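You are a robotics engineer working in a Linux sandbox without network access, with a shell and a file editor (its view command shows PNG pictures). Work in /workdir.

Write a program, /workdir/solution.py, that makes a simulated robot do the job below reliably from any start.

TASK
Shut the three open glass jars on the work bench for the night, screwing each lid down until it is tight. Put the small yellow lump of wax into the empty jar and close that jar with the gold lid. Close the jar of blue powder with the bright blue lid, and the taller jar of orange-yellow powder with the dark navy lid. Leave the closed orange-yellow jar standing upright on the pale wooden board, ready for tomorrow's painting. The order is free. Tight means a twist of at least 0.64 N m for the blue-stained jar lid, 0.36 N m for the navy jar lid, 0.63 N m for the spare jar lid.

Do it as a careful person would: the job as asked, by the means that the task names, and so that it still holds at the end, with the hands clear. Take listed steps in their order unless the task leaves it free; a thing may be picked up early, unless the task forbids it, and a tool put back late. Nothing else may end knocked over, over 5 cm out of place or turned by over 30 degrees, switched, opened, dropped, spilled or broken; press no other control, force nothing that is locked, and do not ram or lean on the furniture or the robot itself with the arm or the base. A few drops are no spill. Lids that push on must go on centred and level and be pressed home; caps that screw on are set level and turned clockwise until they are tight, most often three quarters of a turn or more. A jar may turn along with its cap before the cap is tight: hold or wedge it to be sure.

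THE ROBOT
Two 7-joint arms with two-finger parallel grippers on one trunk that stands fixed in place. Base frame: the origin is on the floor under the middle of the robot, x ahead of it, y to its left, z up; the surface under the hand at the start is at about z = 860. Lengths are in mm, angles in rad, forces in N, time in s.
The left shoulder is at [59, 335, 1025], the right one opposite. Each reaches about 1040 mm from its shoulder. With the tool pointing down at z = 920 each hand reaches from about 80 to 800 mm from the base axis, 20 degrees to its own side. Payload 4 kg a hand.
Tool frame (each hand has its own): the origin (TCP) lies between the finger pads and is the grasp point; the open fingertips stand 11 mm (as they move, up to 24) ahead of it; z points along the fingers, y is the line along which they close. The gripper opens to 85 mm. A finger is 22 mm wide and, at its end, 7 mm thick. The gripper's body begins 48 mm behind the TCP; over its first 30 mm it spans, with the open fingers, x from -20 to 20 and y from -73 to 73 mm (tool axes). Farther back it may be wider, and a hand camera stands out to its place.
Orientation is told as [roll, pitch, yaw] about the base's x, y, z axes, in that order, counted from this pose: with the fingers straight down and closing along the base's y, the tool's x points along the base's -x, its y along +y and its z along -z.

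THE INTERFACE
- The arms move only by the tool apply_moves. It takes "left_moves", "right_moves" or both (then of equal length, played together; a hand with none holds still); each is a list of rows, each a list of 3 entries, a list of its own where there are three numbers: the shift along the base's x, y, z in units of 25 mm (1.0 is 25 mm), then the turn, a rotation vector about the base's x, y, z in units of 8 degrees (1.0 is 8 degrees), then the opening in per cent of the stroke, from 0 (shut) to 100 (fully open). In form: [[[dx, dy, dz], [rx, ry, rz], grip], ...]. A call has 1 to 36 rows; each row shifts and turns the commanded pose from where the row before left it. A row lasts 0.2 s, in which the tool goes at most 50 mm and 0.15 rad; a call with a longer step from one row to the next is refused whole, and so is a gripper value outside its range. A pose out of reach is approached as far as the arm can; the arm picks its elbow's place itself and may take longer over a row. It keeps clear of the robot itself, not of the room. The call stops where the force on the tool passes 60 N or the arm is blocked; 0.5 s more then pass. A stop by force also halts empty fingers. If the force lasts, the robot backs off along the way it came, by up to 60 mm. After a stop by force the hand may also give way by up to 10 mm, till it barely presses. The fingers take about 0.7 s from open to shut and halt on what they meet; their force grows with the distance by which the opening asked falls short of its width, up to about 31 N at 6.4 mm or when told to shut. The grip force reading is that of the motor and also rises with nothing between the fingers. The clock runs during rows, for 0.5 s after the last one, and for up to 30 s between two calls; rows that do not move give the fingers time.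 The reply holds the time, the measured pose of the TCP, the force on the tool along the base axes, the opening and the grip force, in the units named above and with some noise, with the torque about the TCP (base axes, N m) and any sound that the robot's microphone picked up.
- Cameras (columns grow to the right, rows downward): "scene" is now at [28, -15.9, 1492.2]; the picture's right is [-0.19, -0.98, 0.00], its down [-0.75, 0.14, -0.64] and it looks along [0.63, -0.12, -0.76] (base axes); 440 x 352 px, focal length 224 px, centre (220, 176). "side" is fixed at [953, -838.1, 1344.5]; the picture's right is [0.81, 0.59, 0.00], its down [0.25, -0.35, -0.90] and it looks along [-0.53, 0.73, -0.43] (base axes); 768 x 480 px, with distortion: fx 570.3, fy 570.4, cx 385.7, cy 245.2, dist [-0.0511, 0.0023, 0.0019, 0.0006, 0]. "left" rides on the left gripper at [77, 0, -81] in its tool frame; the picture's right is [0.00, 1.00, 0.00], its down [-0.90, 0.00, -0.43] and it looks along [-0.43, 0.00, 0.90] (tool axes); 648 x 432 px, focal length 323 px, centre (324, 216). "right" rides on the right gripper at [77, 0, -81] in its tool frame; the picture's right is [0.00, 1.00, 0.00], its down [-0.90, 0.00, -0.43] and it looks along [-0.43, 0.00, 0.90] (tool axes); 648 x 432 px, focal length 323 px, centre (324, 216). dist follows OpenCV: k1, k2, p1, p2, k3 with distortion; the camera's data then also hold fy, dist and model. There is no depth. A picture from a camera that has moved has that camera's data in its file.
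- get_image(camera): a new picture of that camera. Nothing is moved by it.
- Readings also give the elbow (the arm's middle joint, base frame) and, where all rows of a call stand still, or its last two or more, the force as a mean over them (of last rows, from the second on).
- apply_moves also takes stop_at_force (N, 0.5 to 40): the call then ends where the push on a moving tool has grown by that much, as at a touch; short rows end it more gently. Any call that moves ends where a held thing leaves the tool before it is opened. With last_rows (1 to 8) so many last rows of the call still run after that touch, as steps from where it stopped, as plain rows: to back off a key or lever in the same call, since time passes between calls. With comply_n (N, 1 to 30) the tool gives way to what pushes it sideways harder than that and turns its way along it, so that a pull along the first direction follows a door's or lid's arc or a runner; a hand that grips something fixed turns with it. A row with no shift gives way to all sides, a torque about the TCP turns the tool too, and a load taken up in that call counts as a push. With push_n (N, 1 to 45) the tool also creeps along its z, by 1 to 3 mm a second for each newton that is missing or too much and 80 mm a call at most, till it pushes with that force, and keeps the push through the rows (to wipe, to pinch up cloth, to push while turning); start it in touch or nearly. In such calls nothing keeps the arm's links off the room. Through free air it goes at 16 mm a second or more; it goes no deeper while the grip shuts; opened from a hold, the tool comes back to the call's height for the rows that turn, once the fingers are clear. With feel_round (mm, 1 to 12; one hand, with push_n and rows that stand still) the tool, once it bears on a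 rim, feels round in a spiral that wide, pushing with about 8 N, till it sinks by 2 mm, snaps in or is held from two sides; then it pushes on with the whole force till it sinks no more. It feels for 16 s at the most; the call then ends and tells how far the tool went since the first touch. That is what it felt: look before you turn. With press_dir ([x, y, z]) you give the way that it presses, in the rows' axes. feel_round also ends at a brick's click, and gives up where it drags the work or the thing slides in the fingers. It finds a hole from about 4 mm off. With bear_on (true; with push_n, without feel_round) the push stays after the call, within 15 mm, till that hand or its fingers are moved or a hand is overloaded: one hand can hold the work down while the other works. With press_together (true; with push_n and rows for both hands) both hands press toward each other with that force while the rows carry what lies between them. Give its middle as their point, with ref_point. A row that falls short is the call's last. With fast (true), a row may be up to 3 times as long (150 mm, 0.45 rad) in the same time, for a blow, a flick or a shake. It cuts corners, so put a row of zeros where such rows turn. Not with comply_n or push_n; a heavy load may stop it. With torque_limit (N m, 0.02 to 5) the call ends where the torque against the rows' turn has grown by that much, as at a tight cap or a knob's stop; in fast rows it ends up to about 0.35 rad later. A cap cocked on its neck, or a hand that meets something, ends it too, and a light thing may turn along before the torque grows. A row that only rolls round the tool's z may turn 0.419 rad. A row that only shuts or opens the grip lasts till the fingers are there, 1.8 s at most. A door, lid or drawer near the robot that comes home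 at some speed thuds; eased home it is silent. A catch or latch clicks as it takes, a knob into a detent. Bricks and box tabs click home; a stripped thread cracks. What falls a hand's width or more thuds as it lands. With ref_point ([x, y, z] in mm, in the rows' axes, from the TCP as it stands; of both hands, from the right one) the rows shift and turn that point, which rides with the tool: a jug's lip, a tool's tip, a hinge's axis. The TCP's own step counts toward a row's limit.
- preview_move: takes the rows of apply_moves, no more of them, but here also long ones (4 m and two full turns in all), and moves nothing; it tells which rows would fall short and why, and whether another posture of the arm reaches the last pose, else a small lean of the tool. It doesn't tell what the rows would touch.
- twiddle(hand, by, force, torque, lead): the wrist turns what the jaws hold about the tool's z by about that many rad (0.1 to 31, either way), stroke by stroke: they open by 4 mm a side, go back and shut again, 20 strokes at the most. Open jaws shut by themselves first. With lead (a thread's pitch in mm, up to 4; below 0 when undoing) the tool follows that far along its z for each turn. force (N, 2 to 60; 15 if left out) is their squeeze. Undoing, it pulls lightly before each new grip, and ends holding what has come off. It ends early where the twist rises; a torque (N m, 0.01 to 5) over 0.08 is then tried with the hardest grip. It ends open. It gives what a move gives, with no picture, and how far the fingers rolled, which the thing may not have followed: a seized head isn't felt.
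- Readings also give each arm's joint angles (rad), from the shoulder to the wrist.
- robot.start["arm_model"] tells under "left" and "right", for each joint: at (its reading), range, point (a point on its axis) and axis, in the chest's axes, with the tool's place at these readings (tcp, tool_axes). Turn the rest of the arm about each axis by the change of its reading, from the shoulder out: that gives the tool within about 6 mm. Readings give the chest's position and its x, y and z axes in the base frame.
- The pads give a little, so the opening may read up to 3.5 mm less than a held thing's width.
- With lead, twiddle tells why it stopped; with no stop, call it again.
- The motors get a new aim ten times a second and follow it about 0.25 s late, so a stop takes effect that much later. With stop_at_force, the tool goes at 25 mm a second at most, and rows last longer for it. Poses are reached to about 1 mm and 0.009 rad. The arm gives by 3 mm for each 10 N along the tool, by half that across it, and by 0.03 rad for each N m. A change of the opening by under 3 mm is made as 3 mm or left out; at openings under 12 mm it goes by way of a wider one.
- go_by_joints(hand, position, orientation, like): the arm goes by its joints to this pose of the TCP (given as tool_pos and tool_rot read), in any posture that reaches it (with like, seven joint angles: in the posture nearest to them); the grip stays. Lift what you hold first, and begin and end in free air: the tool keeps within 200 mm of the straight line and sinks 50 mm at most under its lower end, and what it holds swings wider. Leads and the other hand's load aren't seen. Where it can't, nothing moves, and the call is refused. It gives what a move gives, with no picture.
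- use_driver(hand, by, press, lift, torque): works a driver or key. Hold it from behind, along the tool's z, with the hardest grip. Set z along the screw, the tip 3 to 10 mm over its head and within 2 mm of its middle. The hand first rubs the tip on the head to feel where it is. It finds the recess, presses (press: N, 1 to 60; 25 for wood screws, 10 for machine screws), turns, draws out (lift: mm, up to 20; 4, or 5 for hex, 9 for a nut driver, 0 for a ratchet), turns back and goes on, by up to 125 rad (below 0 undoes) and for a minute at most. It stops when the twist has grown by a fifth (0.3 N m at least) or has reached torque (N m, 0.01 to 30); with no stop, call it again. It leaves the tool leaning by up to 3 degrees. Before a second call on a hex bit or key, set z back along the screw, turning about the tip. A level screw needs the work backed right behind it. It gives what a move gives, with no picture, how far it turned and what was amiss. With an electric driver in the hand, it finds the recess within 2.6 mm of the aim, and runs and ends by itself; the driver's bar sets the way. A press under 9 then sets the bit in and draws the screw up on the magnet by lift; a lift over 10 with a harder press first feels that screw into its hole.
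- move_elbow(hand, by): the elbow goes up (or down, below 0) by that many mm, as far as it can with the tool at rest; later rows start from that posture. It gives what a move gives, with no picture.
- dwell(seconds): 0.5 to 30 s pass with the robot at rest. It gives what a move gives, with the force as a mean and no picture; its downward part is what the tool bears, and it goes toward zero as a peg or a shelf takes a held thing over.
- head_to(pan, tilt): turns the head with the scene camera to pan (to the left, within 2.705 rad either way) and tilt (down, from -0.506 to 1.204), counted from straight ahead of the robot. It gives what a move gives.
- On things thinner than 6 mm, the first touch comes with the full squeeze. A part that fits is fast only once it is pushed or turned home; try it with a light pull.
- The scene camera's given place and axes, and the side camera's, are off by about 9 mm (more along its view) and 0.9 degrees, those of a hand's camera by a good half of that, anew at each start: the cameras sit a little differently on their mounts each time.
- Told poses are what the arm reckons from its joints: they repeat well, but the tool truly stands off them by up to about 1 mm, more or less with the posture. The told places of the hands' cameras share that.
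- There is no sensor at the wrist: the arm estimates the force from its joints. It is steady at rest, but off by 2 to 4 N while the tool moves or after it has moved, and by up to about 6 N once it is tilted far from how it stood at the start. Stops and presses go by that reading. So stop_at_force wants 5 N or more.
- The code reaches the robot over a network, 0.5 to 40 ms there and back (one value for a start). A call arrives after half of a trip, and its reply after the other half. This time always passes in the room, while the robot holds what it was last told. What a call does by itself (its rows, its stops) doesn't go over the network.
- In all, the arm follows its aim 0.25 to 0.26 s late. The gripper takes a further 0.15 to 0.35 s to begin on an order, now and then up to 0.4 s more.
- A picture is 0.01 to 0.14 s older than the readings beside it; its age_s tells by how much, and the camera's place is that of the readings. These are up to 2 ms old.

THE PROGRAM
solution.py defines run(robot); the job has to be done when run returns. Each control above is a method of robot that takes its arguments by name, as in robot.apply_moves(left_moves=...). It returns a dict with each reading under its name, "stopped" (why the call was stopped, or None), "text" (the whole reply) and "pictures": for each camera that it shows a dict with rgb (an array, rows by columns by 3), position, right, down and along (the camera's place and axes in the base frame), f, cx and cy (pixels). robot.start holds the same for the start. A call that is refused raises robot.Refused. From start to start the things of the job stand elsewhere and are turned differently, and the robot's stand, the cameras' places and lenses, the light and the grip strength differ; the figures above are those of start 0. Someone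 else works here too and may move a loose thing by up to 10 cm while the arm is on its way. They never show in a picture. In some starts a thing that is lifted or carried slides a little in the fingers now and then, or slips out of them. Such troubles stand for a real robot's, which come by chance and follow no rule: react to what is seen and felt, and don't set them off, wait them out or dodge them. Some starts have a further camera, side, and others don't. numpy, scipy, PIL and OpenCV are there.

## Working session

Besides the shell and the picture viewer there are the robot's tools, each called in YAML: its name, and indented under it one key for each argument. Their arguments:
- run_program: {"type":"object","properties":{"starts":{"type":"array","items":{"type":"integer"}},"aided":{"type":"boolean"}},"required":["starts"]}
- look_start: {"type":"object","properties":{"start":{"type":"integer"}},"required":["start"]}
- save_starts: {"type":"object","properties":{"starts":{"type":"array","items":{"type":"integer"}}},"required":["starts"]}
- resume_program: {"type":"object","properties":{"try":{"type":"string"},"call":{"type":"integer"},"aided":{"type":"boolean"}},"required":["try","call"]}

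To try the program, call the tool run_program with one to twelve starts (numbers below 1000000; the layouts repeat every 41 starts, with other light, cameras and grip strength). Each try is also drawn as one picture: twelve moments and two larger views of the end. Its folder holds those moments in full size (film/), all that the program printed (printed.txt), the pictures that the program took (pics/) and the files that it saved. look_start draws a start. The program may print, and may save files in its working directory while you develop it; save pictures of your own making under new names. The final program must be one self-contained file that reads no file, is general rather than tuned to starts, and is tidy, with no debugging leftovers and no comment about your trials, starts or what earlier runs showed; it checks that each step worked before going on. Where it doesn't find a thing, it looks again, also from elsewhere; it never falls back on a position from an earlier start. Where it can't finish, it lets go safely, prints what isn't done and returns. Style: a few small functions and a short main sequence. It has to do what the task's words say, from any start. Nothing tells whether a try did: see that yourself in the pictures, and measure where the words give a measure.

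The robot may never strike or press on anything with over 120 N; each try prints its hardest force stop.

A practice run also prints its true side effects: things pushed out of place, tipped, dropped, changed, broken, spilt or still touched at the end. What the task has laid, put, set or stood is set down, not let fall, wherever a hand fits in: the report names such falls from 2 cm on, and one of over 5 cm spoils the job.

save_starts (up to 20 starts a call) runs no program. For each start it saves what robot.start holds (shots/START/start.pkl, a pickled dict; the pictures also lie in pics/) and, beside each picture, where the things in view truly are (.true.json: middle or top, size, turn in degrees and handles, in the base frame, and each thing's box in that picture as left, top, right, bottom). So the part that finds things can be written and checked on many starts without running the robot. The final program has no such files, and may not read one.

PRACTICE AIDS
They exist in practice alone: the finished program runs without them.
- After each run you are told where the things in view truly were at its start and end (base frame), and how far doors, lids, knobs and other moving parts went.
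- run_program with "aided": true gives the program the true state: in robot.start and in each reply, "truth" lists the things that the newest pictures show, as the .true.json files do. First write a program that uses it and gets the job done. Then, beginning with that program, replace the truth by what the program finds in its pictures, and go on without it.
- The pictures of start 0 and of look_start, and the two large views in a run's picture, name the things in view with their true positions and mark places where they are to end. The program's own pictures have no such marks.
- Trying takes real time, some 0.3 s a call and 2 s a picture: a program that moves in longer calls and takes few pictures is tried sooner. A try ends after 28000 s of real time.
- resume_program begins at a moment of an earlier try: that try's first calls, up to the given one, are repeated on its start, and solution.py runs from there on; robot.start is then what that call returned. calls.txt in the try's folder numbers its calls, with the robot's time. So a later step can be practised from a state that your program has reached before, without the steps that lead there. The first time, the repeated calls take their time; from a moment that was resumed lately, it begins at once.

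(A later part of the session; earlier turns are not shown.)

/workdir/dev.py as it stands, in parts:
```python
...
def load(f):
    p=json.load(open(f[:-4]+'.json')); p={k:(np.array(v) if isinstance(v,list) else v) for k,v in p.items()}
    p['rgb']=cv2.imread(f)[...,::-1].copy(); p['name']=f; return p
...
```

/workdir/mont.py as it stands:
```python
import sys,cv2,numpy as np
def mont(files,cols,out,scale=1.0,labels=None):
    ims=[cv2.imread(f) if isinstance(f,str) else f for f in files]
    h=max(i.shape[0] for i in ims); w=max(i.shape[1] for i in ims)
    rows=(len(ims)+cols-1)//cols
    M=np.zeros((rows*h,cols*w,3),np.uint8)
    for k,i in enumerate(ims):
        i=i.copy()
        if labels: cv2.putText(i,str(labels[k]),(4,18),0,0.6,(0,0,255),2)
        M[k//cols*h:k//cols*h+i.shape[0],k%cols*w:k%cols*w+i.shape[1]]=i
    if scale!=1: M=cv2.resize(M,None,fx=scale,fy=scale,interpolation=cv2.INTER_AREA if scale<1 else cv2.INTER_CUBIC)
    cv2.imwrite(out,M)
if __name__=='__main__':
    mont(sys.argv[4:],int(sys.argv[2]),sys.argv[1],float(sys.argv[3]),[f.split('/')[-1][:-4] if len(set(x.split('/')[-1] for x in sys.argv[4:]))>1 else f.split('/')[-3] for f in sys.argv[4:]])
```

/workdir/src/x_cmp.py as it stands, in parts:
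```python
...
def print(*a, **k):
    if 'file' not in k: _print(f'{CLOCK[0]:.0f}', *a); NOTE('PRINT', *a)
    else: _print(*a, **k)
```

run_program:
  starts: [30,31,32,33,34,35,36,37,38,39,40]
  aided: false

```text
start 30: the program ran to its end; ended at 480 s after 245 calls; force stops 0; side effects: none; picture: runs/030_start30/film.png
truly, at the start (base frame, mm): wax lump middle [567.0, 82.0, 865.0], turned -36.0 degrees; spare jar middle [551.0, 211.0, 903.0], turned -32.0 degrees; blue pigment jar middle [699.0, 287.0, 903.0], turned 174.0 degrees; ochre pigment jar middle [875.0, -137.0, 918.0], turned 137.0 degrees; birch painting panel middle [600.0, -296.0, 869.0], turned 73.0 degrees; spare jar lid middle [430.0, 300.0, 865.0], turned -90.0 degrees; blue-stained jar lid middle [530.0, 350.0, 865.0], turned -90.0 degrees; navy jar lid middle [490.0, 50.0, 865.0], turned -90.0 degrees; white tissue middle [647.0, -74.0, 861.0], its own corners [[618.0, 0.0, 861.0], [577.0, -112.0, 860.0], [675.0, -148.0, 860.0], [716.0, -36.0, 862.0]], 100% lying open; lilac tissue middle [649.0, -53.0, 860.0], its own corners [[627.0, 24.0, 860.0], [576.0, -85.0, 860.0], [671.0, -129.0, 860.0], [722.0, -21.0, 860.0]], 100% lying open; pigment spoon middle [650.0, 425.0, 867.0], turned 5.0 degrees
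truly, at the end (base frame, mm): wax lump middle [550.0, 203.0, 870.0], turned -82.0 degrees; spare jar middle [551.0, 210.0, 903.0], turned -35.0 degrees; blue pigment jar middle [698.0, 286.0, 903.0], turned 173.0 degrees; ochre pigment jar middle [600.0, -301.0, 936.0], turned 138.0 degrees; birch painting panel middle [600.0, -296.0, 869.0], turned 73.0 degrees; navy jar lid middle [600.0, -301.0, 991.0], turned -160.0 degrees; spare jar lid middle [551.0, 210.0, 943.0], turned 179.0 degrees; batch stamp middle [530.0, -520.0, 899.0], turned -90.0 degrees; recipe card middle [380.0, -580.0, 860.0], its own corners [[338.0, -519.0, 860.0], [346.0, -646.0, 860.0], [422.0, -641.0, 860.0], [413.0, -514.0, 860.0]], 100% lying open; blue-stained jar lid middle [698.0, 286.0, 943.0], turned 170.0 degrees
truly, parts that move: right hot plate heat dial turns from 210 (shut) to 0 (open) degrees: 210 at the start, 210 to 210 on the way, 210 at the end
The navy lid is tight: 1.29 N m felt, 0.36 N m wanted.
The gold lid is tight: 1.12 N m felt, 0.63 N m wanted.
The bright blue lid is tight: 1.20 N m felt, 0.64 N m wanted.

start 31: the program ran to its end; ended at 990 s after 503 calls; force stops 0; side effects: none; picture: runs/030_start31/film.png
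truly, at the start (base frame, mm): wax lump middle [355.0, -190.0, 865.0], turned -133.0 degrees; spare jar middle [394.0, 0.0, 903.0], turned 63.0 degrees; blue pigment jar middle [605.0, 155.0, 903.0], turned 175.0 degrees; ochre pigment jar middle [736.0, -224.0, 918.0], turned -107.0 degrees; birch painting panel middle [522.0, -374.0, 869.0], turned -7.0 degrees; spare jar lid middle [430.0, 250.0, 865.0], turned -90.0 degrees; navy jar lid middle [490.0, 0.0, 865.0], turned -90.0 degrees; blue-stained jar lid middle [530.0, 300.0, 865.0], turned -90.0 degrees
truly, at the end (base frame, mm): wax lump middle [399.0, 0.0, 870.0], turned -143.0 degrees; spare jar middle [392.0, 1.0, 903.0], turned 58.0 degrees; blue pigment jar middle [606.0, 153.0, 903.0], turned 151.0 degrees; ochre pigment jar middle [526.0, -374.0, 936.0], turned -119.0 degrees; birch painting panel middle [522.0, -374.0, 869.0], turned -7.0 degrees; navy jar lid middle [526.0, -374.0, 991.0], turned 150.0 degrees; batch stamp middle [530.0, -570.0, 899.0], turned -90.0 degrees; recipe card middle [380.0, -630.0, 860.0], its own corners [[338.0, -569.0, 860.0], [346.0, -696.0, 860.0], [422.0, -691.0, 860.0], [413.0, -564.0, 860.0]], 100% lying open; blue-stained jar lid middle [606.0, 153.0, 943.0], turned 154.0 degrees; weighing dish middle [450.0, 690.0, 875.0], turned -90.0 degrees
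truly, parts that move: right hot plate heat dial turns from 210 (shut) to 0 (open) degrees: 210 at the start, 210 to 210 on the way, 210 at the end
While trying to close the orange-yellow jar: the orange-yellow jar slid down in the fingers.
The navy lid is tight: 0.81 N m felt, 0.36 N m wanted.
The gold lid is tight: 1.06 N m felt, 0.63 N m wanted.
While trying to put the jar with the wax back: the empty jar slid down in the fingers.
While trying to close the blue jar: the bright blue lid does not go on.
The bright blue lid is tight: 0.92 N m felt, 0.64 N m wanted.

start 32: the program ran to its end; ended at 519 s after 265 calls; force stops 0; side effects: none; picture: runs/030_start32/film.png
truly, at the start (base frame, mm): wax lump middle [281.0, 20.0, 865.0], turned 81.0 degrees; spare jar middle [410.0, 93.0, 903.0], turned -17.0 degrees; blue pigment jar middle [716.0, 229.0, 903.0], turned -88.0 degrees; ochre pigment jar middle [630.0, 93.0, 918.0], turned 76.0 degrees; birch painting panel middle [442.0, -474.0, 869.0], turned 90.0 degrees; navy jar lid middle [440.0, -50.0, 865.0], turned -90.0 degrees; spare jar lid middle [380.0, 200.0, 865.0], turned -90.0 degrees; lilac tissue middle [599.0, -153.0, 860.0], its own corners [[577.0, -76.0, 860.0], [526.0, -185.0, 860.0], [621.0, -229.0, 860.0], [672.0, -121.0, 860.0]], 100% lying open; white tissue middle [597.0, -174.0, 861.0], its own corners [[568.0, -100.0, 861.0], [527.0, -212.0, 860.0], [625.0, -248.0, 860.0], [666.0, -136.0, 862.0]], 100% lying open; pencil middle [621.0, -92.0, 863.0], turned 157.0 degrees; blue-stained jar lid middle [480.0, 250.0, 865.0], turned -90.0 degrees
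truly, at the end (base frame, mm): wax lump middle [413.0, 100.0, 870.0], turned 93.0 degrees; spare jar middle [411.0, 93.0, 903.0], turned -22.0 degrees; blue pigment jar middle [716.0, 227.0, 903.0], turned -88.0 degrees; ochre pigment jar middle [443.0, -467.0, 936.0], turned 77.0 degrees; birch painting panel middle [442.0, -474.0, 869.0], turned 90.0 degrees; navy jar lid middle [443.0, -467.0, 991.0], turned -166.0 degrees; batch stamp middle [480.0, -620.0, 899.0], turned -90.0 degrees; spare jar lid middle [411.0, 93.0, 943.0], turned 178.0 degrees; granite grinding slab middle [615.0, 485.0, 870.0], turned -87.0 degrees; pigment spoon middle [600.0, 325.0, 867.0], turned 5.0 degrees; porcelain muller middle [535.0, 660.0, 911.0], turned -90.0 degrees; recipe card middle [330.0, -680.0, 860.0], its own corners [[288.0, -619.0, 860.0], [296.0, -746.0, 860.0], [372.0, -741.0, 860.0], [363.0, -614.0, 860.0]], 100% lying open
truly, parts that move: right hot plate heat dial turns from 210 (shut) to 0 (open) degrees: 210 at the start, 210 to 210 on the way, 210 at the end; left hot plate heat dial turns from 210 (shut) to 0 (open) degrees: 210 at the start, 210 to 210 on the way, 210 at the end
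The navy lid is tight: 0.94 N m felt, 0.36 N m wanted.
The gold lid is tight: 1.25 N m felt, 0.63 N m wanted.
The bright blue lid is tight: 1.14 N m felt, 0.64 N m wanted.

start 33: the program ran to its end; ended at 546 s after 290 calls; force stops 0; side effects: none; picture: runs/030_start33/film.png
truly, at the start (base frame, mm): wax lump middle [251.0, -110.0, 865.0], turned 80.0 degrees; spare jar middle [471.0, 181.0, 903.0], turned -143.0 degrees; blue pigment jar middle [563.0, 75.0, 903.0], turned -99.0 degrees; ochre pigment jar middle [876.0, -174.0, 918.0], turned -59.0 degrees; birch painting panel middle [446.0, -396.0, 869.0], turned 32.0 degrees; spare jar lid middle [380.0, 250.0, 865.0], turned -90.0 degrees; blue-stained jar lid middle [480.0, 300.0, 865.0], turned -90.0 degrees; navy jar lid middle [440.0, 0.0, 865.0], turned -90.0 degrees; white tissue middle [597.0, -124.0, 861.0], its own corners [[568.0, -50.0, 861.0], [527.0, -162.0, 860.0], [625.0, -198.0, 860.0], [666.0, -86.0, 862.0]], 100% lying open; lilac tissue middle [599.0, -103.0, 860.0], its own corners [[577.0, -26.0, 860.0], [526.0, -134.0, 860.0], [621.0, -179.0, 860.0], [672.0, -71.0, 860.0]], 100% lying open; pencil middle [621.0, -42.0, 863.0], turned 157.0 degrees; pigment spoon middle [600.0, 375.0, 867.0], turned 5.0 degrees
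truly, at the end (base frame, mm): wax lump middle [473.0, 191.0, 870.0], turned 94.0 degrees; spare jar middle [469.0, 181.0, 903.0], turned -147.0 degrees; blue pigment jar middle [562.0, 75.0, 903.0], turned -100.0 degrees; ochre pigment jar middle [450.0, -396.0, 936.0], turned -64.0 degrees; birch painting panel middle [446.0, -396.0, 869.0], turned 32.0 degrees; navy jar lid middle [450.0, -396.0, 991.0], turned 175.0 degrees; spare jar lid middle [469.0, 181.0, 943.0], turned -176.0 degrees; batch stamp middle [480.0, -570.0, 899.0], turned -90.0 degrees; recipe card middle [330.0, -630.0, 860.0], its own corners [[288.0, -569.0, 860.0], [297.0, -696.0, 860.0], [372.0, -691.0, 860.0], [363.0, -564.0, 860.0]], 100% lying open; pigment spoon middle [600.0, 375.0, 867.0], turned 5.0 degrees; granite grinding slab middle [615.0, 535.0, 870.0], turned -87.0 degrees; weighing dish middle [400.0, 690.0, 875.0], turned -90.0 degrees; sponge middle [630.0, -570.0, 876.0]
truly, parts that move: right hot plate heat dial turns from 210 (shut) to 0 (open) degrees: 210 at the start, 210 to 210 on the way, 210 at the end; left hot plate heat dial turns from 210 (shut) to 0 (open) degrees: 210 at the start, 210 to 210 on the way, 210 at the end
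The navy lid is tight: 0.82 N m felt, 0.36 N m wanted.
The gold lid is tight: 1.35 N m felt, 0.63 N m wanted.
The bright blue lid is tight: 1.23 N m felt, 0.64 N m wanted.

start 34: the program ran to its end; ended at 874 s after 455 calls; force stops 0; side effects: none; picture: runs/030_start34/film.png
truly, at the start (base frame, mm): wax lump middle [505.0, -13.0, 865.0], turned 58.0 degrees; spare jar middle [276.0, 7.0, 903.0], turned 51.0 degrees; blue pigment jar middle [653.0, 166.0, 903.0], turned 30.0 degrees; ochre pigment jar middle [521.0, -188.0, 918.0], turned 88.0 degrees; birch painting panel middle [691.0, -458.0, 869.0], turned 78.0 degrees; navy jar lid middle [440.0, -50.0, 865.0], turned -90.0 degrees; white tissue middle [597.0, -174.0, 861.0], its own corners [[568.0, -100.0, 861.0], [527.0, -212.0, 860.0], [625.0, -248.0, 860.0], [666.0, -136.0, 862.0]], 100% lying open; lilac tissue middle [599.0, -153.0, 860.0], its own corners [[577.0, -76.0, 860.0], [526.0, -185.0, 860.0], [621.0, -229.0, 860.0], [672.0, -121.0, 860.0]], 100% lying open; spare jar lid middle [380.0, 200.0, 865.0], turned -90.0 degrees; pencil middle [621.0, -92.0, 863.0], turned 157.0 degrees; blue-stained jar lid middle [480.0, 250.0, 865.0], turned -90.0 degrees; tin of yellow wax middle [811.0, -92.0, 918.0], turned -90.0 degrees
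truly, at the end (base frame, mm): wax lump middle [264.0, 9.0, 870.0], turned 38.0 degrees; spare jar middle [277.0, 9.0, 903.0], turned 34.0 degrees; blue pigment jar middle [654.0, 166.0, 903.0], turned 29.0 degrees; ochre pigment jar middle [690.0, -463.0, 936.0], turned 85.0 degrees; birch painting panel middle [691.0, -458.0, 869.0], turned 78.0 degrees; navy jar lid middle [690.0, -463.0, 991.0], turned 172.0 degrees; batch stamp middle [480.0, -620.0, 899.0], turned -90.0 degrees; granite grinding slab middle [615.0, 485.0, 870.0], turned -87.0 degrees; pigment spoon middle [600.0, 325.0, 867.0], turned 5.0 degrees; recipe card middle [330.0, -680.0, 860.0], its own corners [[288.0, -619.0, 860.0], [296.0, -746.0, 860.0], [372.0, -741.0, 860.0], [363.0, -614.0, 860.0]], 100% lying open; blue-stained jar lid middle [654.0, 166.0, 943.0], turned 171.0 degrees
truly, parts that move: left hot plate heat dial turns from 210 (shut) to 0 (open) degrees: 210 at the start, 210 to 210 on the way, 210 at the end; right hot plate heat dial turns from 210 (shut) to 0 (open) degrees: 210 at the start, 210 to 210 on the way, 210 at the end; timer dial turns from 0 (shut) to 355 (open) degrees: 0 at the start, 0 to 0 on the way, 0 at the end
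While trying to close the orange-yellow jar: the orange-yellow jar slid down in the fingers.
The navy lid is tight: 0.85 N m felt, 0.36 N m wanted.
The gold lid is tight: 0.86 N m felt, 0.63 N m wanted.
While trying to put the jar with the wax back: the left hand did not get through (stopped in row 8 (left hand): the held thing left the tool; the commanded pose is now the measured one).
The bright blue lid is tight: 1.09 N m felt, 0.64 N m wanted.

start 35: the program ran to its end; ended at 574 s after 321 calls; force stops 0; side effects: none; picture: runs/030_start35/film.png
truly, at the start (base frame, mm): wax lump middle [463.0, -162.0, 865.0], turned -151.0 degrees; spare jar middle [613.0, 209.0, 903.0], turned -168.0 degrees; blue pigment jar middle [711.0, 160.0, 903.0], turned -82.0 degrees; ochre pigment jar middle [588.0, 55.0, 918.0], turned -59.0 degrees; birch painting panel middle [647.0, -356.0, 869.0], turned 93.0 degrees; navy jar lid middle [490.0, -50.0, 865.0], turned -90.0 degrees; dried dye root middle [609.0, 56.0, 952.0], turned -88.0 degrees; spare jar lid middle [430.0, 200.0, 865.0], turned -90.0 degrees; blue-stained jar lid middle [530.0, 250.0, 865.0], turned -90.0 degrees; lilac tissue middle [649.0, -153.0, 860.0], its own corners [[627.0, -76.0, 860.0], [576.0, -185.0, 860.0], [671.0, -229.0, 860.0], [722.0, -121.0, 860.0]], 100% lying open; white tissue middle [647.0, -174.0, 861.0], its own corners [[618.0, -100.0, 861.0], [577.0, -212.0, 860.0], [675.0, -248.0, 860.0], [716.0, -136.0, 862.0]], 100% lying open; pencil middle [671.0, -92.0, 863.0], turned 157.0 degrees
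truly, at the end (base frame, mm): wax lump middle [605.0, 225.0, 869.0], turned -167.0 degrees; spare jar middle [612.0, 207.0, 903.0], turned 179.0 degrees; blue pigment jar middle [712.0, 160.0, 903.0], turned -82.0 degrees; ochre pigment jar middle [647.0, -353.0, 936.0], turned -59.0 degrees; birch painting panel middle [647.0, -356.0, 869.0], turned 93.0 degrees; navy jar lid middle [647.0, -353.0, 991.0], turned 171.0 degrees; spare jar lid middle [612.0, 207.0, 943.0], turned -159.0 degrees; batch stamp middle [530.0, -620.0, 899.0], turned -90.0 degrees; weighing dish middle [450.0, 640.0, 875.0], turned -90.0 degrees; recipe card middle [380.0, -680.0, 860.0], its own corners [[338.0, -619.0, 860.0], [346.0, -746.0, 860.0], [422.0, -741.0, 860.0], [413.0, -614.0, 860.0]], 100% lying open
truly, parts that move: right hot plate heat dial turns from 210 (shut) to 0 (open) degrees: 210 at the start, 210 to 210 on the way, 210 at the end; left hot plate heat dial turns from 210 (shut) to 0 (open) degrees: 210 at the start, 210 to 210 on the way, 210 at the end
The navy lid is tight: 0.93 N m felt, 0.36 N m wanted.
The gold lid is tight: 1.13 N m felt, 0.63 N m wanted.
The bright blue lid is tight: 1.22 N m felt, 0.64 N m wanted.

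start 36: the program ran to its end; ended at 984 s after 435 calls; force stops 0; side effects: panel was pushed out of place; picture: runs/030_start36/film.png
truly, at the start (base frame, mm): wax lump middle [211.0, 20.0, 865.0], turned -22.0 degrees; spare jar middle [220.0, 133.0, 903.0], turned 173.0 degrees; blue pigment jar middle [870.0, 162.0, 903.0], turned -132.0 degrees; ochre pigment jar middle [462.0, 191.0, 918.0], turned 131.0 degrees; birch painting panel middle [520.0, -278.0, 869.0], turned -126.0 degrees; blue-stained jar lid middle [380.0, 350.0, 865.0], turned -90.0 degrees; spare jar lid middle [280.0, 300.0, 865.0], turned -90.0 degrees; navy jar lid middle [340.0, 50.0, 865.0], turned -90.0 degrees; pigment spoon middle [500.0, 425.0, 867.0], turned 5.0 degrees; white tissue middle [497.0, -74.0, 861.0], its own corners [[468.0, 0.0, 861.0], [427.0, -112.0, 860.0], [525.0, -148.0, 860.0], [566.0, -36.0, 862.0]], 100% lying open; lilac tissue middle [499.0, -53.0, 860.0], its own corners [[477.0, 24.0, 860.0], [426.0, -85.0, 860.0], [521.0, -129.0, 860.0], [572.0, -21.0, 860.0]], 100% lying open; pencil middle [521.0, 8.0, 863.0], turned 157.0 degrees; granite grinding slab middle [515.0, 585.0, 870.0], turned -87.0 degrees; right hot plate heat dial middle [699.0, 475.0, 903.0], turned to 210.0 degrees (shut 210.0, open 0.0)
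truly, at the end (base frame, mm): wax lump middle [221.0, 137.0, 870.0], turned -25.0 degrees; spare jar middle [221.0, 136.0, 903.0], turned -167.0 degrees; blue pigment jar middle [872.0, 165.0, 903.0], turned -135.0 degrees; ochre pigment jar middle [487.0, -397.0, 936.0], turned 131.0 degrees; birch painting panel middle [486.0, -396.0, 869.0], turned -115.0 degrees; navy jar lid middle [487.0, -397.0, 991.0], turned -178.0 degrees; batch stamp middle [380.0, -520.0, 899.0], turned -90.0 degrees; pigment spoon middle [500.0, 425.0, 867.0], turned 5.0 degrees; sponge middle [533.0, -535.0, 876.0]; spare jar lid middle [221.0, 136.0, 943.0], turned 174.0 degrees; granite grinding slab middle [515.0, 585.0, 870.0], turned -87.0 degrees; recipe card middle [230.0, -580.0, 860.0], its own corners [[188.0, -519.0, 860.0], [196.0, -646.0, 860.0], [272.0, -641.0, 860.0], [263.0, -514.0, 860.0]], 100% lying open; right hot plate heat dial middle [699.0, 475.0, 903.0], turned to 210.0 degrees (shut 210.0, open 0.0)
truly, parts that move: right hot plate heat dial turns from 210 (shut) to 0 (open) degrees: 210 at the start, 210 to 210 on the way, 210 at the end
While trying to close the orange-yellow jar: it found no way there; nothing moved.
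The navy lid is tight: 1.02 N m felt, 0.36 N m wanted.
While trying to stand the orange-yellow jar on the board: the orange-yellow jar slid down in the fingers.
While trying to put the wax into the empty jar: the empty jar slipped out of the fingers.
The gold lid is tight: 1.17 N m felt, 0.63 N m wanted.
The bright blue lid is tight: 1.31 N m felt, 0.64 N m wanted.

start 37: the program ran to its end; ended at 664 s after 315 calls; force stops 0; side effects: none; picture: runs/030_start37/film.png
truly, at the start (base frame, mm): wax lump middle [522.0, -321.0, 865.0], turned -142.0 degrees; spare jar middle [357.0, 33.0, 903.0], turned -83.0 degrees; blue pigment jar middle [643.0, 280.0, 903.0], turned -146.0 degrees; ochre pigment jar middle [838.0, -183.0, 918.0], turned -20.0 degrees; birch painting panel middle [684.0, -286.0, 869.0], turned -180.0 degrees; navy jar lid middle [440.0, 0.0, 865.0], turned -90.0 degrees; spare jar lid middle [380.0, 250.0, 865.0], turned -90.0 degrees; blue-stained jar lid middle [480.0, 300.0, 865.0], turned -90.0 degrees; white tissue middle [597.0, -124.0, 861.0], its own corners [[568.0, -50.0, 861.0], [527.0, -162.0, 860.0], [625.0, -198.0, 860.0], [666.0, -86.0, 862.0]], 100% lying open; lilac tissue middle [599.0, -103.0, 860.0], its own corners [[577.0, -26.0, 860.0], [526.0, -135.0, 860.0], [621.0, -179.0, 860.0], [672.0, -71.0, 860.0]], 100% lying open; pencil middle [621.0, -42.0, 863.0], turned 157.0 degrees
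truly, at the end (base frame, mm): wax lump middle [337.0, -28.0, 870.0], turned -151.0 degrees; spare jar middle [330.0, -30.0, 903.0], turned -84.0 degrees; blue pigment jar middle [642.0, 279.0, 903.0], turned -145.0 degrees; ochre pigment jar middle [685.0, -290.0, 936.0], turned -16.0 degrees; birch painting panel middle [684.0, -286.0, 869.0], turned -180.0 degrees; batch stamp middle [480.0, -570.0, 899.0], turned -90.0 degrees; blue-stained jar lid middle [642.0, 279.0, 943.0], turned 180.0 degrees; navy jar lid middle [685.0, -290.0, 991.0], turned -105.0 degrees; recipe card middle [330.0, -630.0, 860.0], its own corners [[288.0, -569.0, 860.0], [296.0, -696.0, 860.0], [372.0, -691.0, 860.0], [363.0, -564.0, 860.0]], 100% lying open; pigment spoon middle [600.0, 375.0, 867.0], turned 5.0 degrees; granite grinding slab middle [615.0, 535.0, 870.0], turned -87.0 degrees; sponge middle [630.0, -570.0, 876.0]
truly, parts that move: right hot plate heat dial turns from 210 (shut) to 0 (open) degrees: 210 at the start, 210 to 210 on the way, 210 at the end; left hot plate heat dial turns from 210 (shut) to 0 (open) degrees: 210 at the start, 210 to 210 on the way, 210 at the end
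The navy lid is tight: 0.98 N m felt, 0.36 N m wanted.
While trying to put the wax into the empty jar: the empty jar has been moved.
The gold lid is tight: 1.20 N m felt, 0.63 N m wanted.
The bright blue lid is tight: 1.15 N m felt, 0.64 N m wanted.

start 38: the program ran to its end; ended at 742 s after 359 calls; force stops 0; side effects: none; picture: runs/030_start38/film.png
truly, at the start (base frame, mm): wax lump middle [326.0, -167.0, 865.0], turned -114.0 degrees; spare jar middle [240.0, 59.0, 903.0], turned 155.0 degrees; blue pigment jar middle [914.0, 204.0, 903.0], turned 132.0 degrees; ochre pigment jar middle [695.0, -225.0, 918.0], turned 96.0 degrees; birch painting panel middle [651.0, -379.0, 869.0], turned 167.0 degrees; navy jar lid middle [390.0, 0.0, 865.0], turned -90.0 degrees; spare jar lid middle [330.0, 250.0, 865.0], turned -90.0 degrees; white tissue middle [547.0, -124.0, 861.0], its own corners [[518.0, -50.0, 861.0], [477.0, -162.0, 860.0], [575.0, -198.0, 860.0], [616.0, -86.0, 862.0]], 100% lying open; lilac tissue middle [549.0, -103.0, 860.0], its own corners [[527.0, -26.0, 860.0], [476.0, -135.0, 860.0], [571.0, -179.0, 860.0], [622.0, -71.0, 860.0]], 100% lying open; blue-stained jar lid middle [430.0, 300.0, 865.0], turned -90.0 degrees; pencil middle [571.0, -42.0, 863.0], turned 157.0 degrees
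truly, at the end (base frame, mm): wax lump middle [278.0, 9.0, 870.0], turned -150.0 degrees; spare jar middle [275.0, 12.0, 903.0], turned 152.0 degrees; blue pigment jar middle [916.0, 203.0, 903.0], turned 121.0 degrees; ochre pigment jar middle [655.0, -380.0, 936.0], turned 97.0 degrees; birch painting panel middle [651.0, -379.0, 869.0], turned 167.0 degrees; navy jar lid middle [655.0, -380.0, 991.0], turned -174.0 degrees; batch stamp middle [430.0, -570.0, 899.0], turned -90.0 degrees; pigment spoon middle [550.0, 375.0, 867.0], turned 5.0 degrees; granite grinding slab middle [565.0, 535.0, 870.0], turned -87.0 degrees; recipe card middle [280.0, -630.0, 860.0], its own corners [[238.0, -569.0, 860.0], [246.0, -696.0, 860.0], [322.0, -691.0, 860.0], [313.0, -564.0, 860.0]], 100% lying open; sponge middle [580.0, -570.0, 876.0]; weighing dish middle [350.0, 690.0, 875.0], turned -90.0 degrees; porcelain muller middle [485.0, 710.0, 911.0], turned -90.0 degrees
truly, parts that move: right hot plate heat dial turns from 210 (shut) to 0 (open) degrees: 210 at the start, 210 to 210 on the way, 210 at the end; left hot plate heat dial turns from 210 (shut) to 0 (open) degrees: 210 at the start, 210 to 210 on the way, 210 at the end
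The navy lid is tight: 1.38 N m felt, 0.36 N m wanted.
While trying to put the wax into the empty jar: the empty jar has been moved.
The gold lid is tight: 1.34 N m felt, 0.63 N m wanted.
The bright blue lid is tight: 1.20 N m felt, 0.64 N m wanted.

start 39: the program ran to its end; ended at 947 s after 451 calls; force stops 0; side effects: none; picture: runs/030_start39/film.png
truly, at the start (base frame, mm): wax lump middle [406.0, -156.0, 865.0], turned 10.0 degrees; spare jar middle [397.0, -22.0, 903.0], turned -46.0 degrees; blue pigment jar middle [729.0, 245.0, 903.0], turned -83.0 degrees; ochre pigment jar middle [626.0, 123.0, 918.0], turned 139.0 degrees; birch painting panel middle [689.0, -425.0, 869.0], turned -12.0 degrees; spare jar lid middle [430.0, 250.0, 865.0], turned -90.0 degrees; navy jar lid middle [490.0, 0.0, 865.0], turned -90.0 degrees; blue-stained jar lid middle [530.0, 300.0, 865.0], turned -90.0 degrees; white tissue middle [647.0, -124.0, 861.0], its own corners [[618.0, -50.0, 861.0], [577.0, -162.0, 860.0], [675.0, -198.0, 860.0], [716.0, -86.0, 862.0]], 100% lying open; lilac tissue middle [649.0, -103.0, 860.0], its own corners [[627.0, -26.0, 860.0], [576.0, -134.0, 860.0], [671.0, -179.0, 860.0], [722.0, -71.0, 860.0]], 100% lying open; pigment spoon middle [650.0, 375.0, 867.0], turned 5.0 degrees; pencil middle [671.0, -42.0, 863.0], turned 157.0 degrees
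truly, at the end (base frame, mm): wax lump middle [390.0, -39.0, 870.0], turned 24.0 degrees; spare jar middle [399.0, -21.0, 903.0], turned -87.0 degrees; blue pigment jar middle [730.0, 246.0, 903.0], turned -90.0 degrees; ochre pigment jar middle [697.0, -431.0, 936.0], turned 139.0 degrees; birch painting panel middle [689.0, -425.0, 869.0], turned -12.0 degrees; navy jar lid middle [697.0, -431.0, 991.0], turned -154.0 degrees; batch stamp middle [530.0, -570.0, 899.0], turned -90.0 degrees; recipe card middle [380.0, -630.0, 860.0], its own corners [[338.0, -569.0, 860.0], [347.0, -696.0, 860.0], [422.0, -691.0, 860.0], [413.0, -564.0, 860.0]], 100% lying open; weighing dish middle [450.0, 690.0, 875.0], turned -90.0 degrees
truly, parts that move: right hot plate heat dial turns from 210 (shut) to 0 (open) degrees: 210 at the start, 210 to 210 on the way, 210 at the end
The navy lid is tight: 0.81 N m felt, 0.36 N m wanted.
The gold lid is tight: 1.19 N m felt, 0.63 N m wanted.
While trying to put the jar with the wax back: the empty jar slid down in the fingers.
While trying to put the jar with the wax back: the empty jar slid down in the fingers.
The bright blue lid is tight: 1.18 N m felt, 0.64 N m wanted.
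While trying to put the blue jar back: the blue jar slipped out of the fingers.

start 40: the program ran to its end; ended at 816 s after 380 calls; force stops 0; side effects: none; picture: runs/030_start40/film.png
truly, at the start (base frame, mm): wax lump middle [377.0, 5.0, 865.0], turned -100.0 degrees; spare jar middle [755.0, 75.0, 903.0], turned 16.0 degrees; blue pigment jar middle [615.0, 110.0, 903.0], turned -122.0 degrees; ochre pigment jar middle [905.0, -193.0, 918.0], turned 111.0 degrees; birch painting panel middle [496.0, -320.0, 869.0], turned 58.0 degrees; navy jar lid middle [540.0, 0.0, 865.0], turned -90.0 degrees; spare jar lid middle [480.0, 250.0, 865.0], turned -90.0 degrees; white tissue middle [697.0, -124.0, 861.0], its own corners [[668.0, -50.0, 861.0], [627.0, -162.0, 860.0], [725.0, -198.0, 860.0], [766.0, -86.0, 862.0]], 100% lying open; lilac tissue middle [699.0, -103.0, 860.0], its own corners [[677.0, -26.0, 860.0], [626.0, -135.0, 860.0], [721.0, -179.0, 860.0], [772.0, -71.0, 860.0]], 100% lying open; blue-stained jar lid middle [580.0, 300.0, 865.0], turned -90.0 degrees; pencil middle [721.0, -42.0, 863.0], turned 157.0 degrees
truly, at the end (base frame, mm): wax lump middle [748.0, 66.0, 870.0], turned -88.0 degrees; spare jar middle [754.0, 75.0, 903.0], turned 21.0 degrees; blue pigment jar middle [615.0, 110.0, 903.0], turned -122.0 degrees; ochre pigment jar middle [496.0, -319.0, 936.0], turned 125.0 degrees; birch painting panel middle [496.0, -320.0, 869.0], turned 58.0 degrees; navy jar lid middle [496.0, -319.0, 991.0], turned 161.0 degrees; batch stamp middle [580.0, -570.0, 899.0], turned -90.0 degrees; recipe card middle [430.0, -630.0, 860.0], its own corners [[388.0, -569.0, 860.0], [396.0, -696.0, 860.0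], [472.0, -691.0, 860.0], [463.0, -564.0, 860.0]], 100% lying open
truly, parts that move: right hot plate heat dial turns from 210 (shut) to 0 (open) degrees: 210 at the start, 210 to 210 on the way, 210 at the end
The navy lid is tight: 0.90 N m felt, 0.36 N m wanted.
While trying to put the wax into the empty jar: the empty jar slid down in the fingers.
While trying to put the wax into the empty jar: the empty jar slid down in the fingers.
The gold lid is tight: 1.38 N m felt, 0.63 N m wanted.
The bright blue lid is tight: 1.16 N m felt, 0.64 N m wanted.
```

View /workdir/runs/030_start36/film.png

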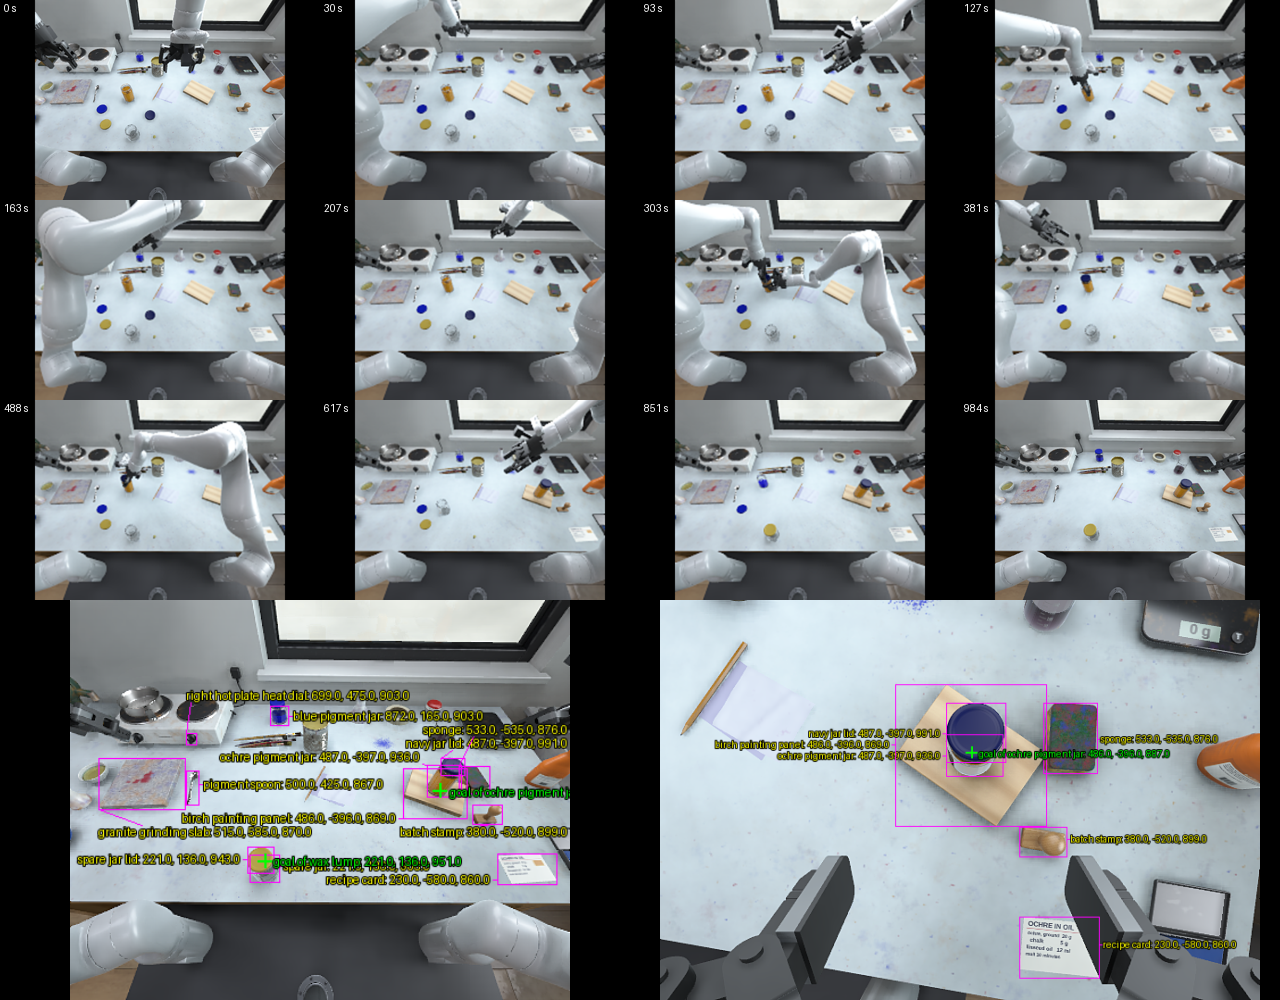

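```bash
cd /workdir && ls runs/030_start36 && ls runs/030_start36/film && sed -n 1,220p runs/030_start36/calls.txt | cut -c1-170 | awk 'NR%1==0' | head -220; cat ck.py; cat an.py
```

```text
calls.txt
film
film.png
pics
printed.txt
solution.py
00_0s.png
01_30s.png
02_93s.png
03_127s.png
04_163s.png
05_207s.png
06_303s.png
07_381s.png
08_488s.png
09_617s.png
10_851s.png
11_984s.png
1 5.8 s go_by_joints
2 17.0 s go_by_joints
3 17.0 s get_image
4 19.9 s go_by_joints
5 19.9 s get_image
6 23.7 s go_by_joints
7 23.7 s get_image
8 30.0 s go_by_joints
9 30.0 s get_image
10 34.4 s go_by_joints
11 34.5 s get_image
12 44.3 s go_by_joints
13 44.3 s get_image
14 55.0 s go_by_joints
15 55.0 s get_image
16 62.9 s go_by_joints
17 65.3 s go_by_joints
18 65.3 s get_image
19 68.2 s go_by_joints
20 68.2 s get_image
21 72.0 s go_by_joints
22 72.0 s get_image
23 78.3 s go_by_joints
24 78.3 s get_image
25 82.7 s go_by_joints
26 82.8 s get_image
27 92.6 s go_by_joints
28 92.6 s get_image
29 103.3 s go_by_joints
30 103.3 s get_image
31 111.3 s go_by_joints
32 120.7 s go_by_joints
33 120.7 s get_image
34 121.7 s apply_moves
35 121.7 s get_image
36 125.4 s apply_moves
37 127.4 s apply_moves
38 129.0 s apply_moves
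39 130.4 s apply_moves
40 131.1 s apply_moves
41 132.0 s apply_moves
42 134.4 s apply_moves
43 135.9 s apply_moves
44 137.0 s apply_moves
45 137.9 s apply_moves
46 137.9 s get_image
47 140.6 s go_by_joints
48 142.9 s go_by_joints
49 142.9 s get_image
50 145.8 s go_by_joints
51 145.8 s get_image
52 152.5 s go_by_joints
53 152.5 s get_image
54 160.0 s go_by_joints
55 160.1 s get_image
56 163.5 s go_by_joints
57 163.5 s get_image
58 173.0 s go_by_joints
59 173.0 s get_image
60 183.8 s go_by_joints
61 183.8 s get_image
62 192.5 s go_by_joints
63 195.8 s go_by_joints
64 195.8 s get_image
65 198.2 s go_by_joints
66 198.2 s get_image
67 202.4 s go_by_joints
68 202.5 s get_image
69 207.0 s go_by_joints
70 207.0 s get_image
71 212.5 s go_by_joints
72 212.5 s get_image
73 222.3 s go_by_joints
74 222.3 s get_image
75 232.7 s go_by_joints
76 232.7 s get_image
77 239.8 s go_by_joints
78 253.3 s go_by_joints
79 253.3 s get_image
80 254.7 s apply_moves
81 254.7 s get_image
82 258.8 s apply_moves
83 260.5 s apply_moves
84 260.5 s get_image
85 269.7 s go_by_joints
86 269.7 s get_image
87 271.3 s apply_moves
88 271.3 s get_image
89 274.7 s apply_moves
90 275.5 s apply_moves
91 277.2 s apply_moves
92 278.8 s apply_moves
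93 280.9 s apply_moves
94 283.4 s apply_moves
95 284.1 s apply_moves
96 284.1 s get_image
97 285.3 s apply_moves
98 285.3 s get_image
99 288.0 s apply_moves
100 288.0 s get_image
101 290.6 s apply_moves
102 292.5 s apply_moves
103 296.2 s apply_moves
104 296.9 s apply_moves
105 298.7 s apply_moves
106 303.3 s apply_moves
107 304.4 s apply_moves
108 305.6 s apply_moves
109 306.7 s apply_moves
110 307.8 s apply_moves
111 308.9 s apply_moves
112 310.1 s apply_moves
113 311.2 s apply_moves
114 313.4 s apply_moves
115 314.4 s apply_moves
116 314.4 s get_image
117 315.4 s apply_moves
118 322.6 s go_by_joints
119 324.3 s apply_moves
120 325.4 s apply_moves
121 326.6 s apply_moves
122 326.6 s get_image
123 333.4 s go_by_joints
124 333.4 s get_image
125 337.1 s go_by_joints
126 337.2 s get_image
127 338.2 s apply_moves
128 338.2 s get_image
129 341.8 s apply_moves
130 343.5 s apply_moves
131 345.3 s apply_moves
132 346.4 s apply_moves
133 350.9 s apply_moves
134 352.0 s apply_moves
135 353.6 s apply_moves
136 358.3 s apply_moves
137 360.1 s apply_moves
138 361.8 s apply_moves
139 364.6 s apply_moves
140 366.1 s apply_moves
141 367.3 s apply_moves
142 368.7 s apply_moves
143 372.3 s go_by_joints
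144 374.2 s go_by_joints
145 374.2 s get_image
146 376.6 s go_by_joints
147 376.6 s get_image
148 380.8 s go_by_joints
149 380.8 s get_image
150 385.4 s go_by_joints
151 385.4 s get_image
152 390.8 s go_by_joints
153 390.9 s get_image
154 400.6 s go_by_joints
155 400.6 s get_image
156 411.0 s go_by_joints
157 411.0 s get_image
158 418.2 s go_by_joints
159 421.7 s go_by_joints
160 421.7 s get_image
161 424.8 s go_by_joints
162 424.8 s get_image
163 431.5 s go_by_joints
164 431.5 s get_image
165 439.0 s go_by_joints
166 439.1 s get_image
167 442.5 s go_by_joints
168 442.5 s get_image
169 452.0 s go_by_joints
170 452.0 s get_image
171 462.8 s go_by_joints
172 462.8 s get_image
173 471.5 s go_by_joints
174 478.1 s go_by_joints
175 478.1 s get_image
176 481.4 s go_by_joints
177 481.4 s get_image
178 482.7 s apply_moves
179 482.7 s get_image
180 486.3 s apply_moves
181 488.0 s apply_moves
182 489.7 s apply_moves
183 491.5 s apply_moves
184 497.8 s apply_moves
185 498.5 s apply_moves
186 500.8 s apply_moves
187 502.5 s apply_moves
188 503.8 s apply_moves
189 504.7 s apply_moves
190 504.7 s get_image
191 510.5 s go_by_joints
192 510.5 s get_image
193 510.6 s get_image
194 513.2 s go_by_joints
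195 518.0 s go_by_joints
196 518.0 s get_image
197 519.2 s apply_moves
198 519.2 s get_image
199 522.9 s apply_moves
200 525.1 s apply_moves
201 526.8 s apply_moves
202 529.7 s apply_moves
203 530.8 s apply_moves
204 532.4 s apply_moves
205 533.6 s apply_moves
206 534.5 s apply_moves
207 537.1 s apply_moves
208 540.4 s go_by_joints
209 541.1 s go_by_joints
210 541.1 s get_image
211 544.1 s go_by_joints
212 544.1 s get_image
213 547.8 s go_by_joints
214 547.8 s get_image
215 554.1 s go_by_joints
216 554.1 s get_image
217 558.5 s go_by_joints
218 558.6 s get_image
219 568.4 s go_by_joints
220 568.4 s get_image
# sheet of the check pictures of unaided tries
import sys,glob,os,cv2,numpy as np
from mont import mont
ims=[];lab=[]
for run in sys.argv[1:]:
    F=sorted(f for f in glob.glob(run+'/pics/*.png') if not os.path.basename(f).startswith('000_'))
    C=[l.split() for l in open(run+'/calls.txt')]; k=0; n=0; sel=[]; last=None
    for i,c in enumerate(C):
        if c[3]=='get_image':
            wax=last=='go_by_joints' and 7<=n<12 and C[i-2][3]!='x' and C[i+1][3]=='go_by_joints' if i+1<len(C) else False
            if n>=11 and last=='apply_moves' and C[i+1][3]=='apply_moves' and 'go_by_joints' in (C[i+2][3],C[i+3][3]) or (last=='go_by_joints' and n>=8): sel.append((k,c[1],n))
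            k+=1; n=0
        elif c[3]=='apply_moves': n+=1
        last=c[3]
    sel=sel[:5]+[(k-1,'end',0)]
    print(run,sel)
    for j in range(6):
        if j<len(sel): ims.append(cv2.imread(F[sel[j][0]])); lab.append(f'{run[10:]} {sel[j][1]}')
        else: ims.append(np.zeros((432,648,3),'u1')); lab.append('')
mont(ims,6,'v/a.png',0.5,lab)
from ds import *
run='runs/025_start89'
F=sorted(f for f in glob.glob(run+'/pics/*.png') if '/000_' not in f)
def P(f):
    d=json.load(open(f[:-4]+'.json')); d={k:(np.array(v) if isinstance(v,list) else v) for k,v in d.items()}; d['rgb']=cv2.imread(f)[...,::-1].copy(); return d
if __name__=='__main__':
    sc=scene()
    ml=S.calibrate([P(f) for f in F[:7]],np.zeros(6)); m=S.calibrate([P(f) for f in F[7:14]],np.zeros(6)); print(ml[:3].round(1),np.degrees(ml[3:]).round(2),m[:3].round(1),np.degrees(m[3:]).round(2))
    pickle.dump((ml,m),open('/tmp/m89.pkl','wb'))
    jar=sc.tall; jar.pos=np.array([661,170,860.])
    for f in F[16:20]:
        print(f,S.locate(jar,[S.View(P(f),m if 'right' in f else ml)],jar.pos,12,0.25))
    for f,z in zip(F[22:28],(996,981,981,981,974,970)):
        p,l,a=S.lid_outline(jar.lid,S.View(P(f),m),np.array([661,166,z])); print(f,p.round(1),np.degrees(l).round(1),a)
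```

```bash
cd /workdir && ls runs/030_start36/pics | grep png | sed -n 30,60p | tr '\n' ' '; cat mont.py; python - <<'E'
import cv2,glob,json,numpy as np
from mont import mont
r='runs/030_start36/'
F=sorted(f for f in glob.glob(r+'pics/*.png') if '/000_' not in f)
C=[l.split() for l in open(r+'calls.txt')]
G=[c for c in C if c[3]=='get_image']
ims=[];lab=[]
for f,g in zip(F,G):
    if 230<float(g[1])<340:
        d=json.load(open(f[:-4]+'.json'))
        print(f[-14:],g[:2],np.round(d['position']),np.round(d['along'],2))
        ims.append(cv2.imread(f));lab.append(f[-14:]+' '+g[1])
for f in ['05_207s','06_303s','07_381s']:
    ims.append(cv2.resize(cv2.imread(r+'film/'+f+'.png'),(648,432)));lab.append(f)
mont(ims,4,'v/a.png',0.6,lab)
E
```

```text
088_right.png 090_right.png 093_right.png 095_right.png 098_right.png 100_right.png 105_right.png 107_right.png 110_right.png 113_left.png 115_left.png 124_right.png 126_right.png 128_right.png 145_right.png 152_right.png 154_right.png 156_right.png 158_right.png 177_left.png 179_left.png 182_left.png 184_left.png 186_left.png 188_left.png 191_left.png 194_right.png 196_right.png 198_right.png 201_right.png 203_right.png import sys,cv2,numpy as np
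def mont(files,cols,out,scale=1.0,labels=None):
    ims=[cv2.imread(f) if isinstance(f,str) else f for f in files]
    h=max(i.shape[0] for i in ims); w=max(i.shape[1] for i in ims)
    rows=(len(ims)+cols-1)//cols
    M=np.zeros((rows*h,cols*w,3),np.uint8)
    for k,i in enumerate(ims):
        i=i.copy()
        if labels: cv2.putText(i,str(labels[k]),(4,18),0,0.6,(0,0,255),2)
        M[k//cols*h:k//cols*h+i.shape[0],k%cols*w:k%cols*w+i.shape[1]]=i
    if scale!=1: M=cv2.resize(M,None,fx=scale,fy=scale,interpolation=cv2.INTER_AREA if scale<1 else cv2.INTER_CUBIC)
    cv2.imwrite(out,M)
if __name__=='__main__':
    mont(sys.argv[4:],int(sys.argv[2]),sys.argv[1],float(sys.argv[3]),[f.split('/')[-1][:-4] if len(set(x.split('/')[-1] for x in sys.argv[4:]))>1 else f.split('/')[-3] for f in sys.argv[4:]])
/100_right.png ['76', '232.7'] [ 432. -242. 1208.] [-0.11  0.15 -0.98]
/105_right.png ['79', '253.3'] [ 520.   65. 1162.] [ 0.11  0.78 -0.62]
/107_right.png ['81', '254.7'] [ 526.   99. 1101.] [ 0.1   0.78 -0.62]
/110_right.png ['84', '260.5'] [ 530.  142. 1031.] [ 0.11  0.78 -0.62]
s/113_left.png ['86', '269.7'] [ 354.  128. 1152.] [-0.07 -0.43 -0.9 ]
s/115_left.png ['88', '271.3'] [ 354.  127. 1031.] [-0.07 -0.42 -0.9 ]
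/124_right.png ['96', '284.1'] [ 530.  142. 1031.] [ 0.11  0.78 -0.62]
/126_right.png ['98', '285.3'] [ 530.  142. 1031.] [ 0.11  0.78 -0.62]
/128_right.png ['100', '288.0'] [ 530.  142. 1031.] [ 0.11  0.78 -0.62]
/145_right.png ['116', '314.4'] [ 531.  142. 1031.] [ 0.11  0.78 -0.62]
/152_right.png ['122', '326.6'] [ 521.   64. 1164.] [ 0.1   0.78 -0.62]
/154_right.png ['124', '333.4'] [ 526. -278. 1233.] [-0.01 -0.   -1.  ]
/156_right.png ['126', '337.2'] [ 540.  202. 1179.] [ 0.01  0.08 -1.  ]
/158_right.png ['128', '338.2'] [ 541.  215. 1124.] [ 0.01  0.08 -1.  ]
```

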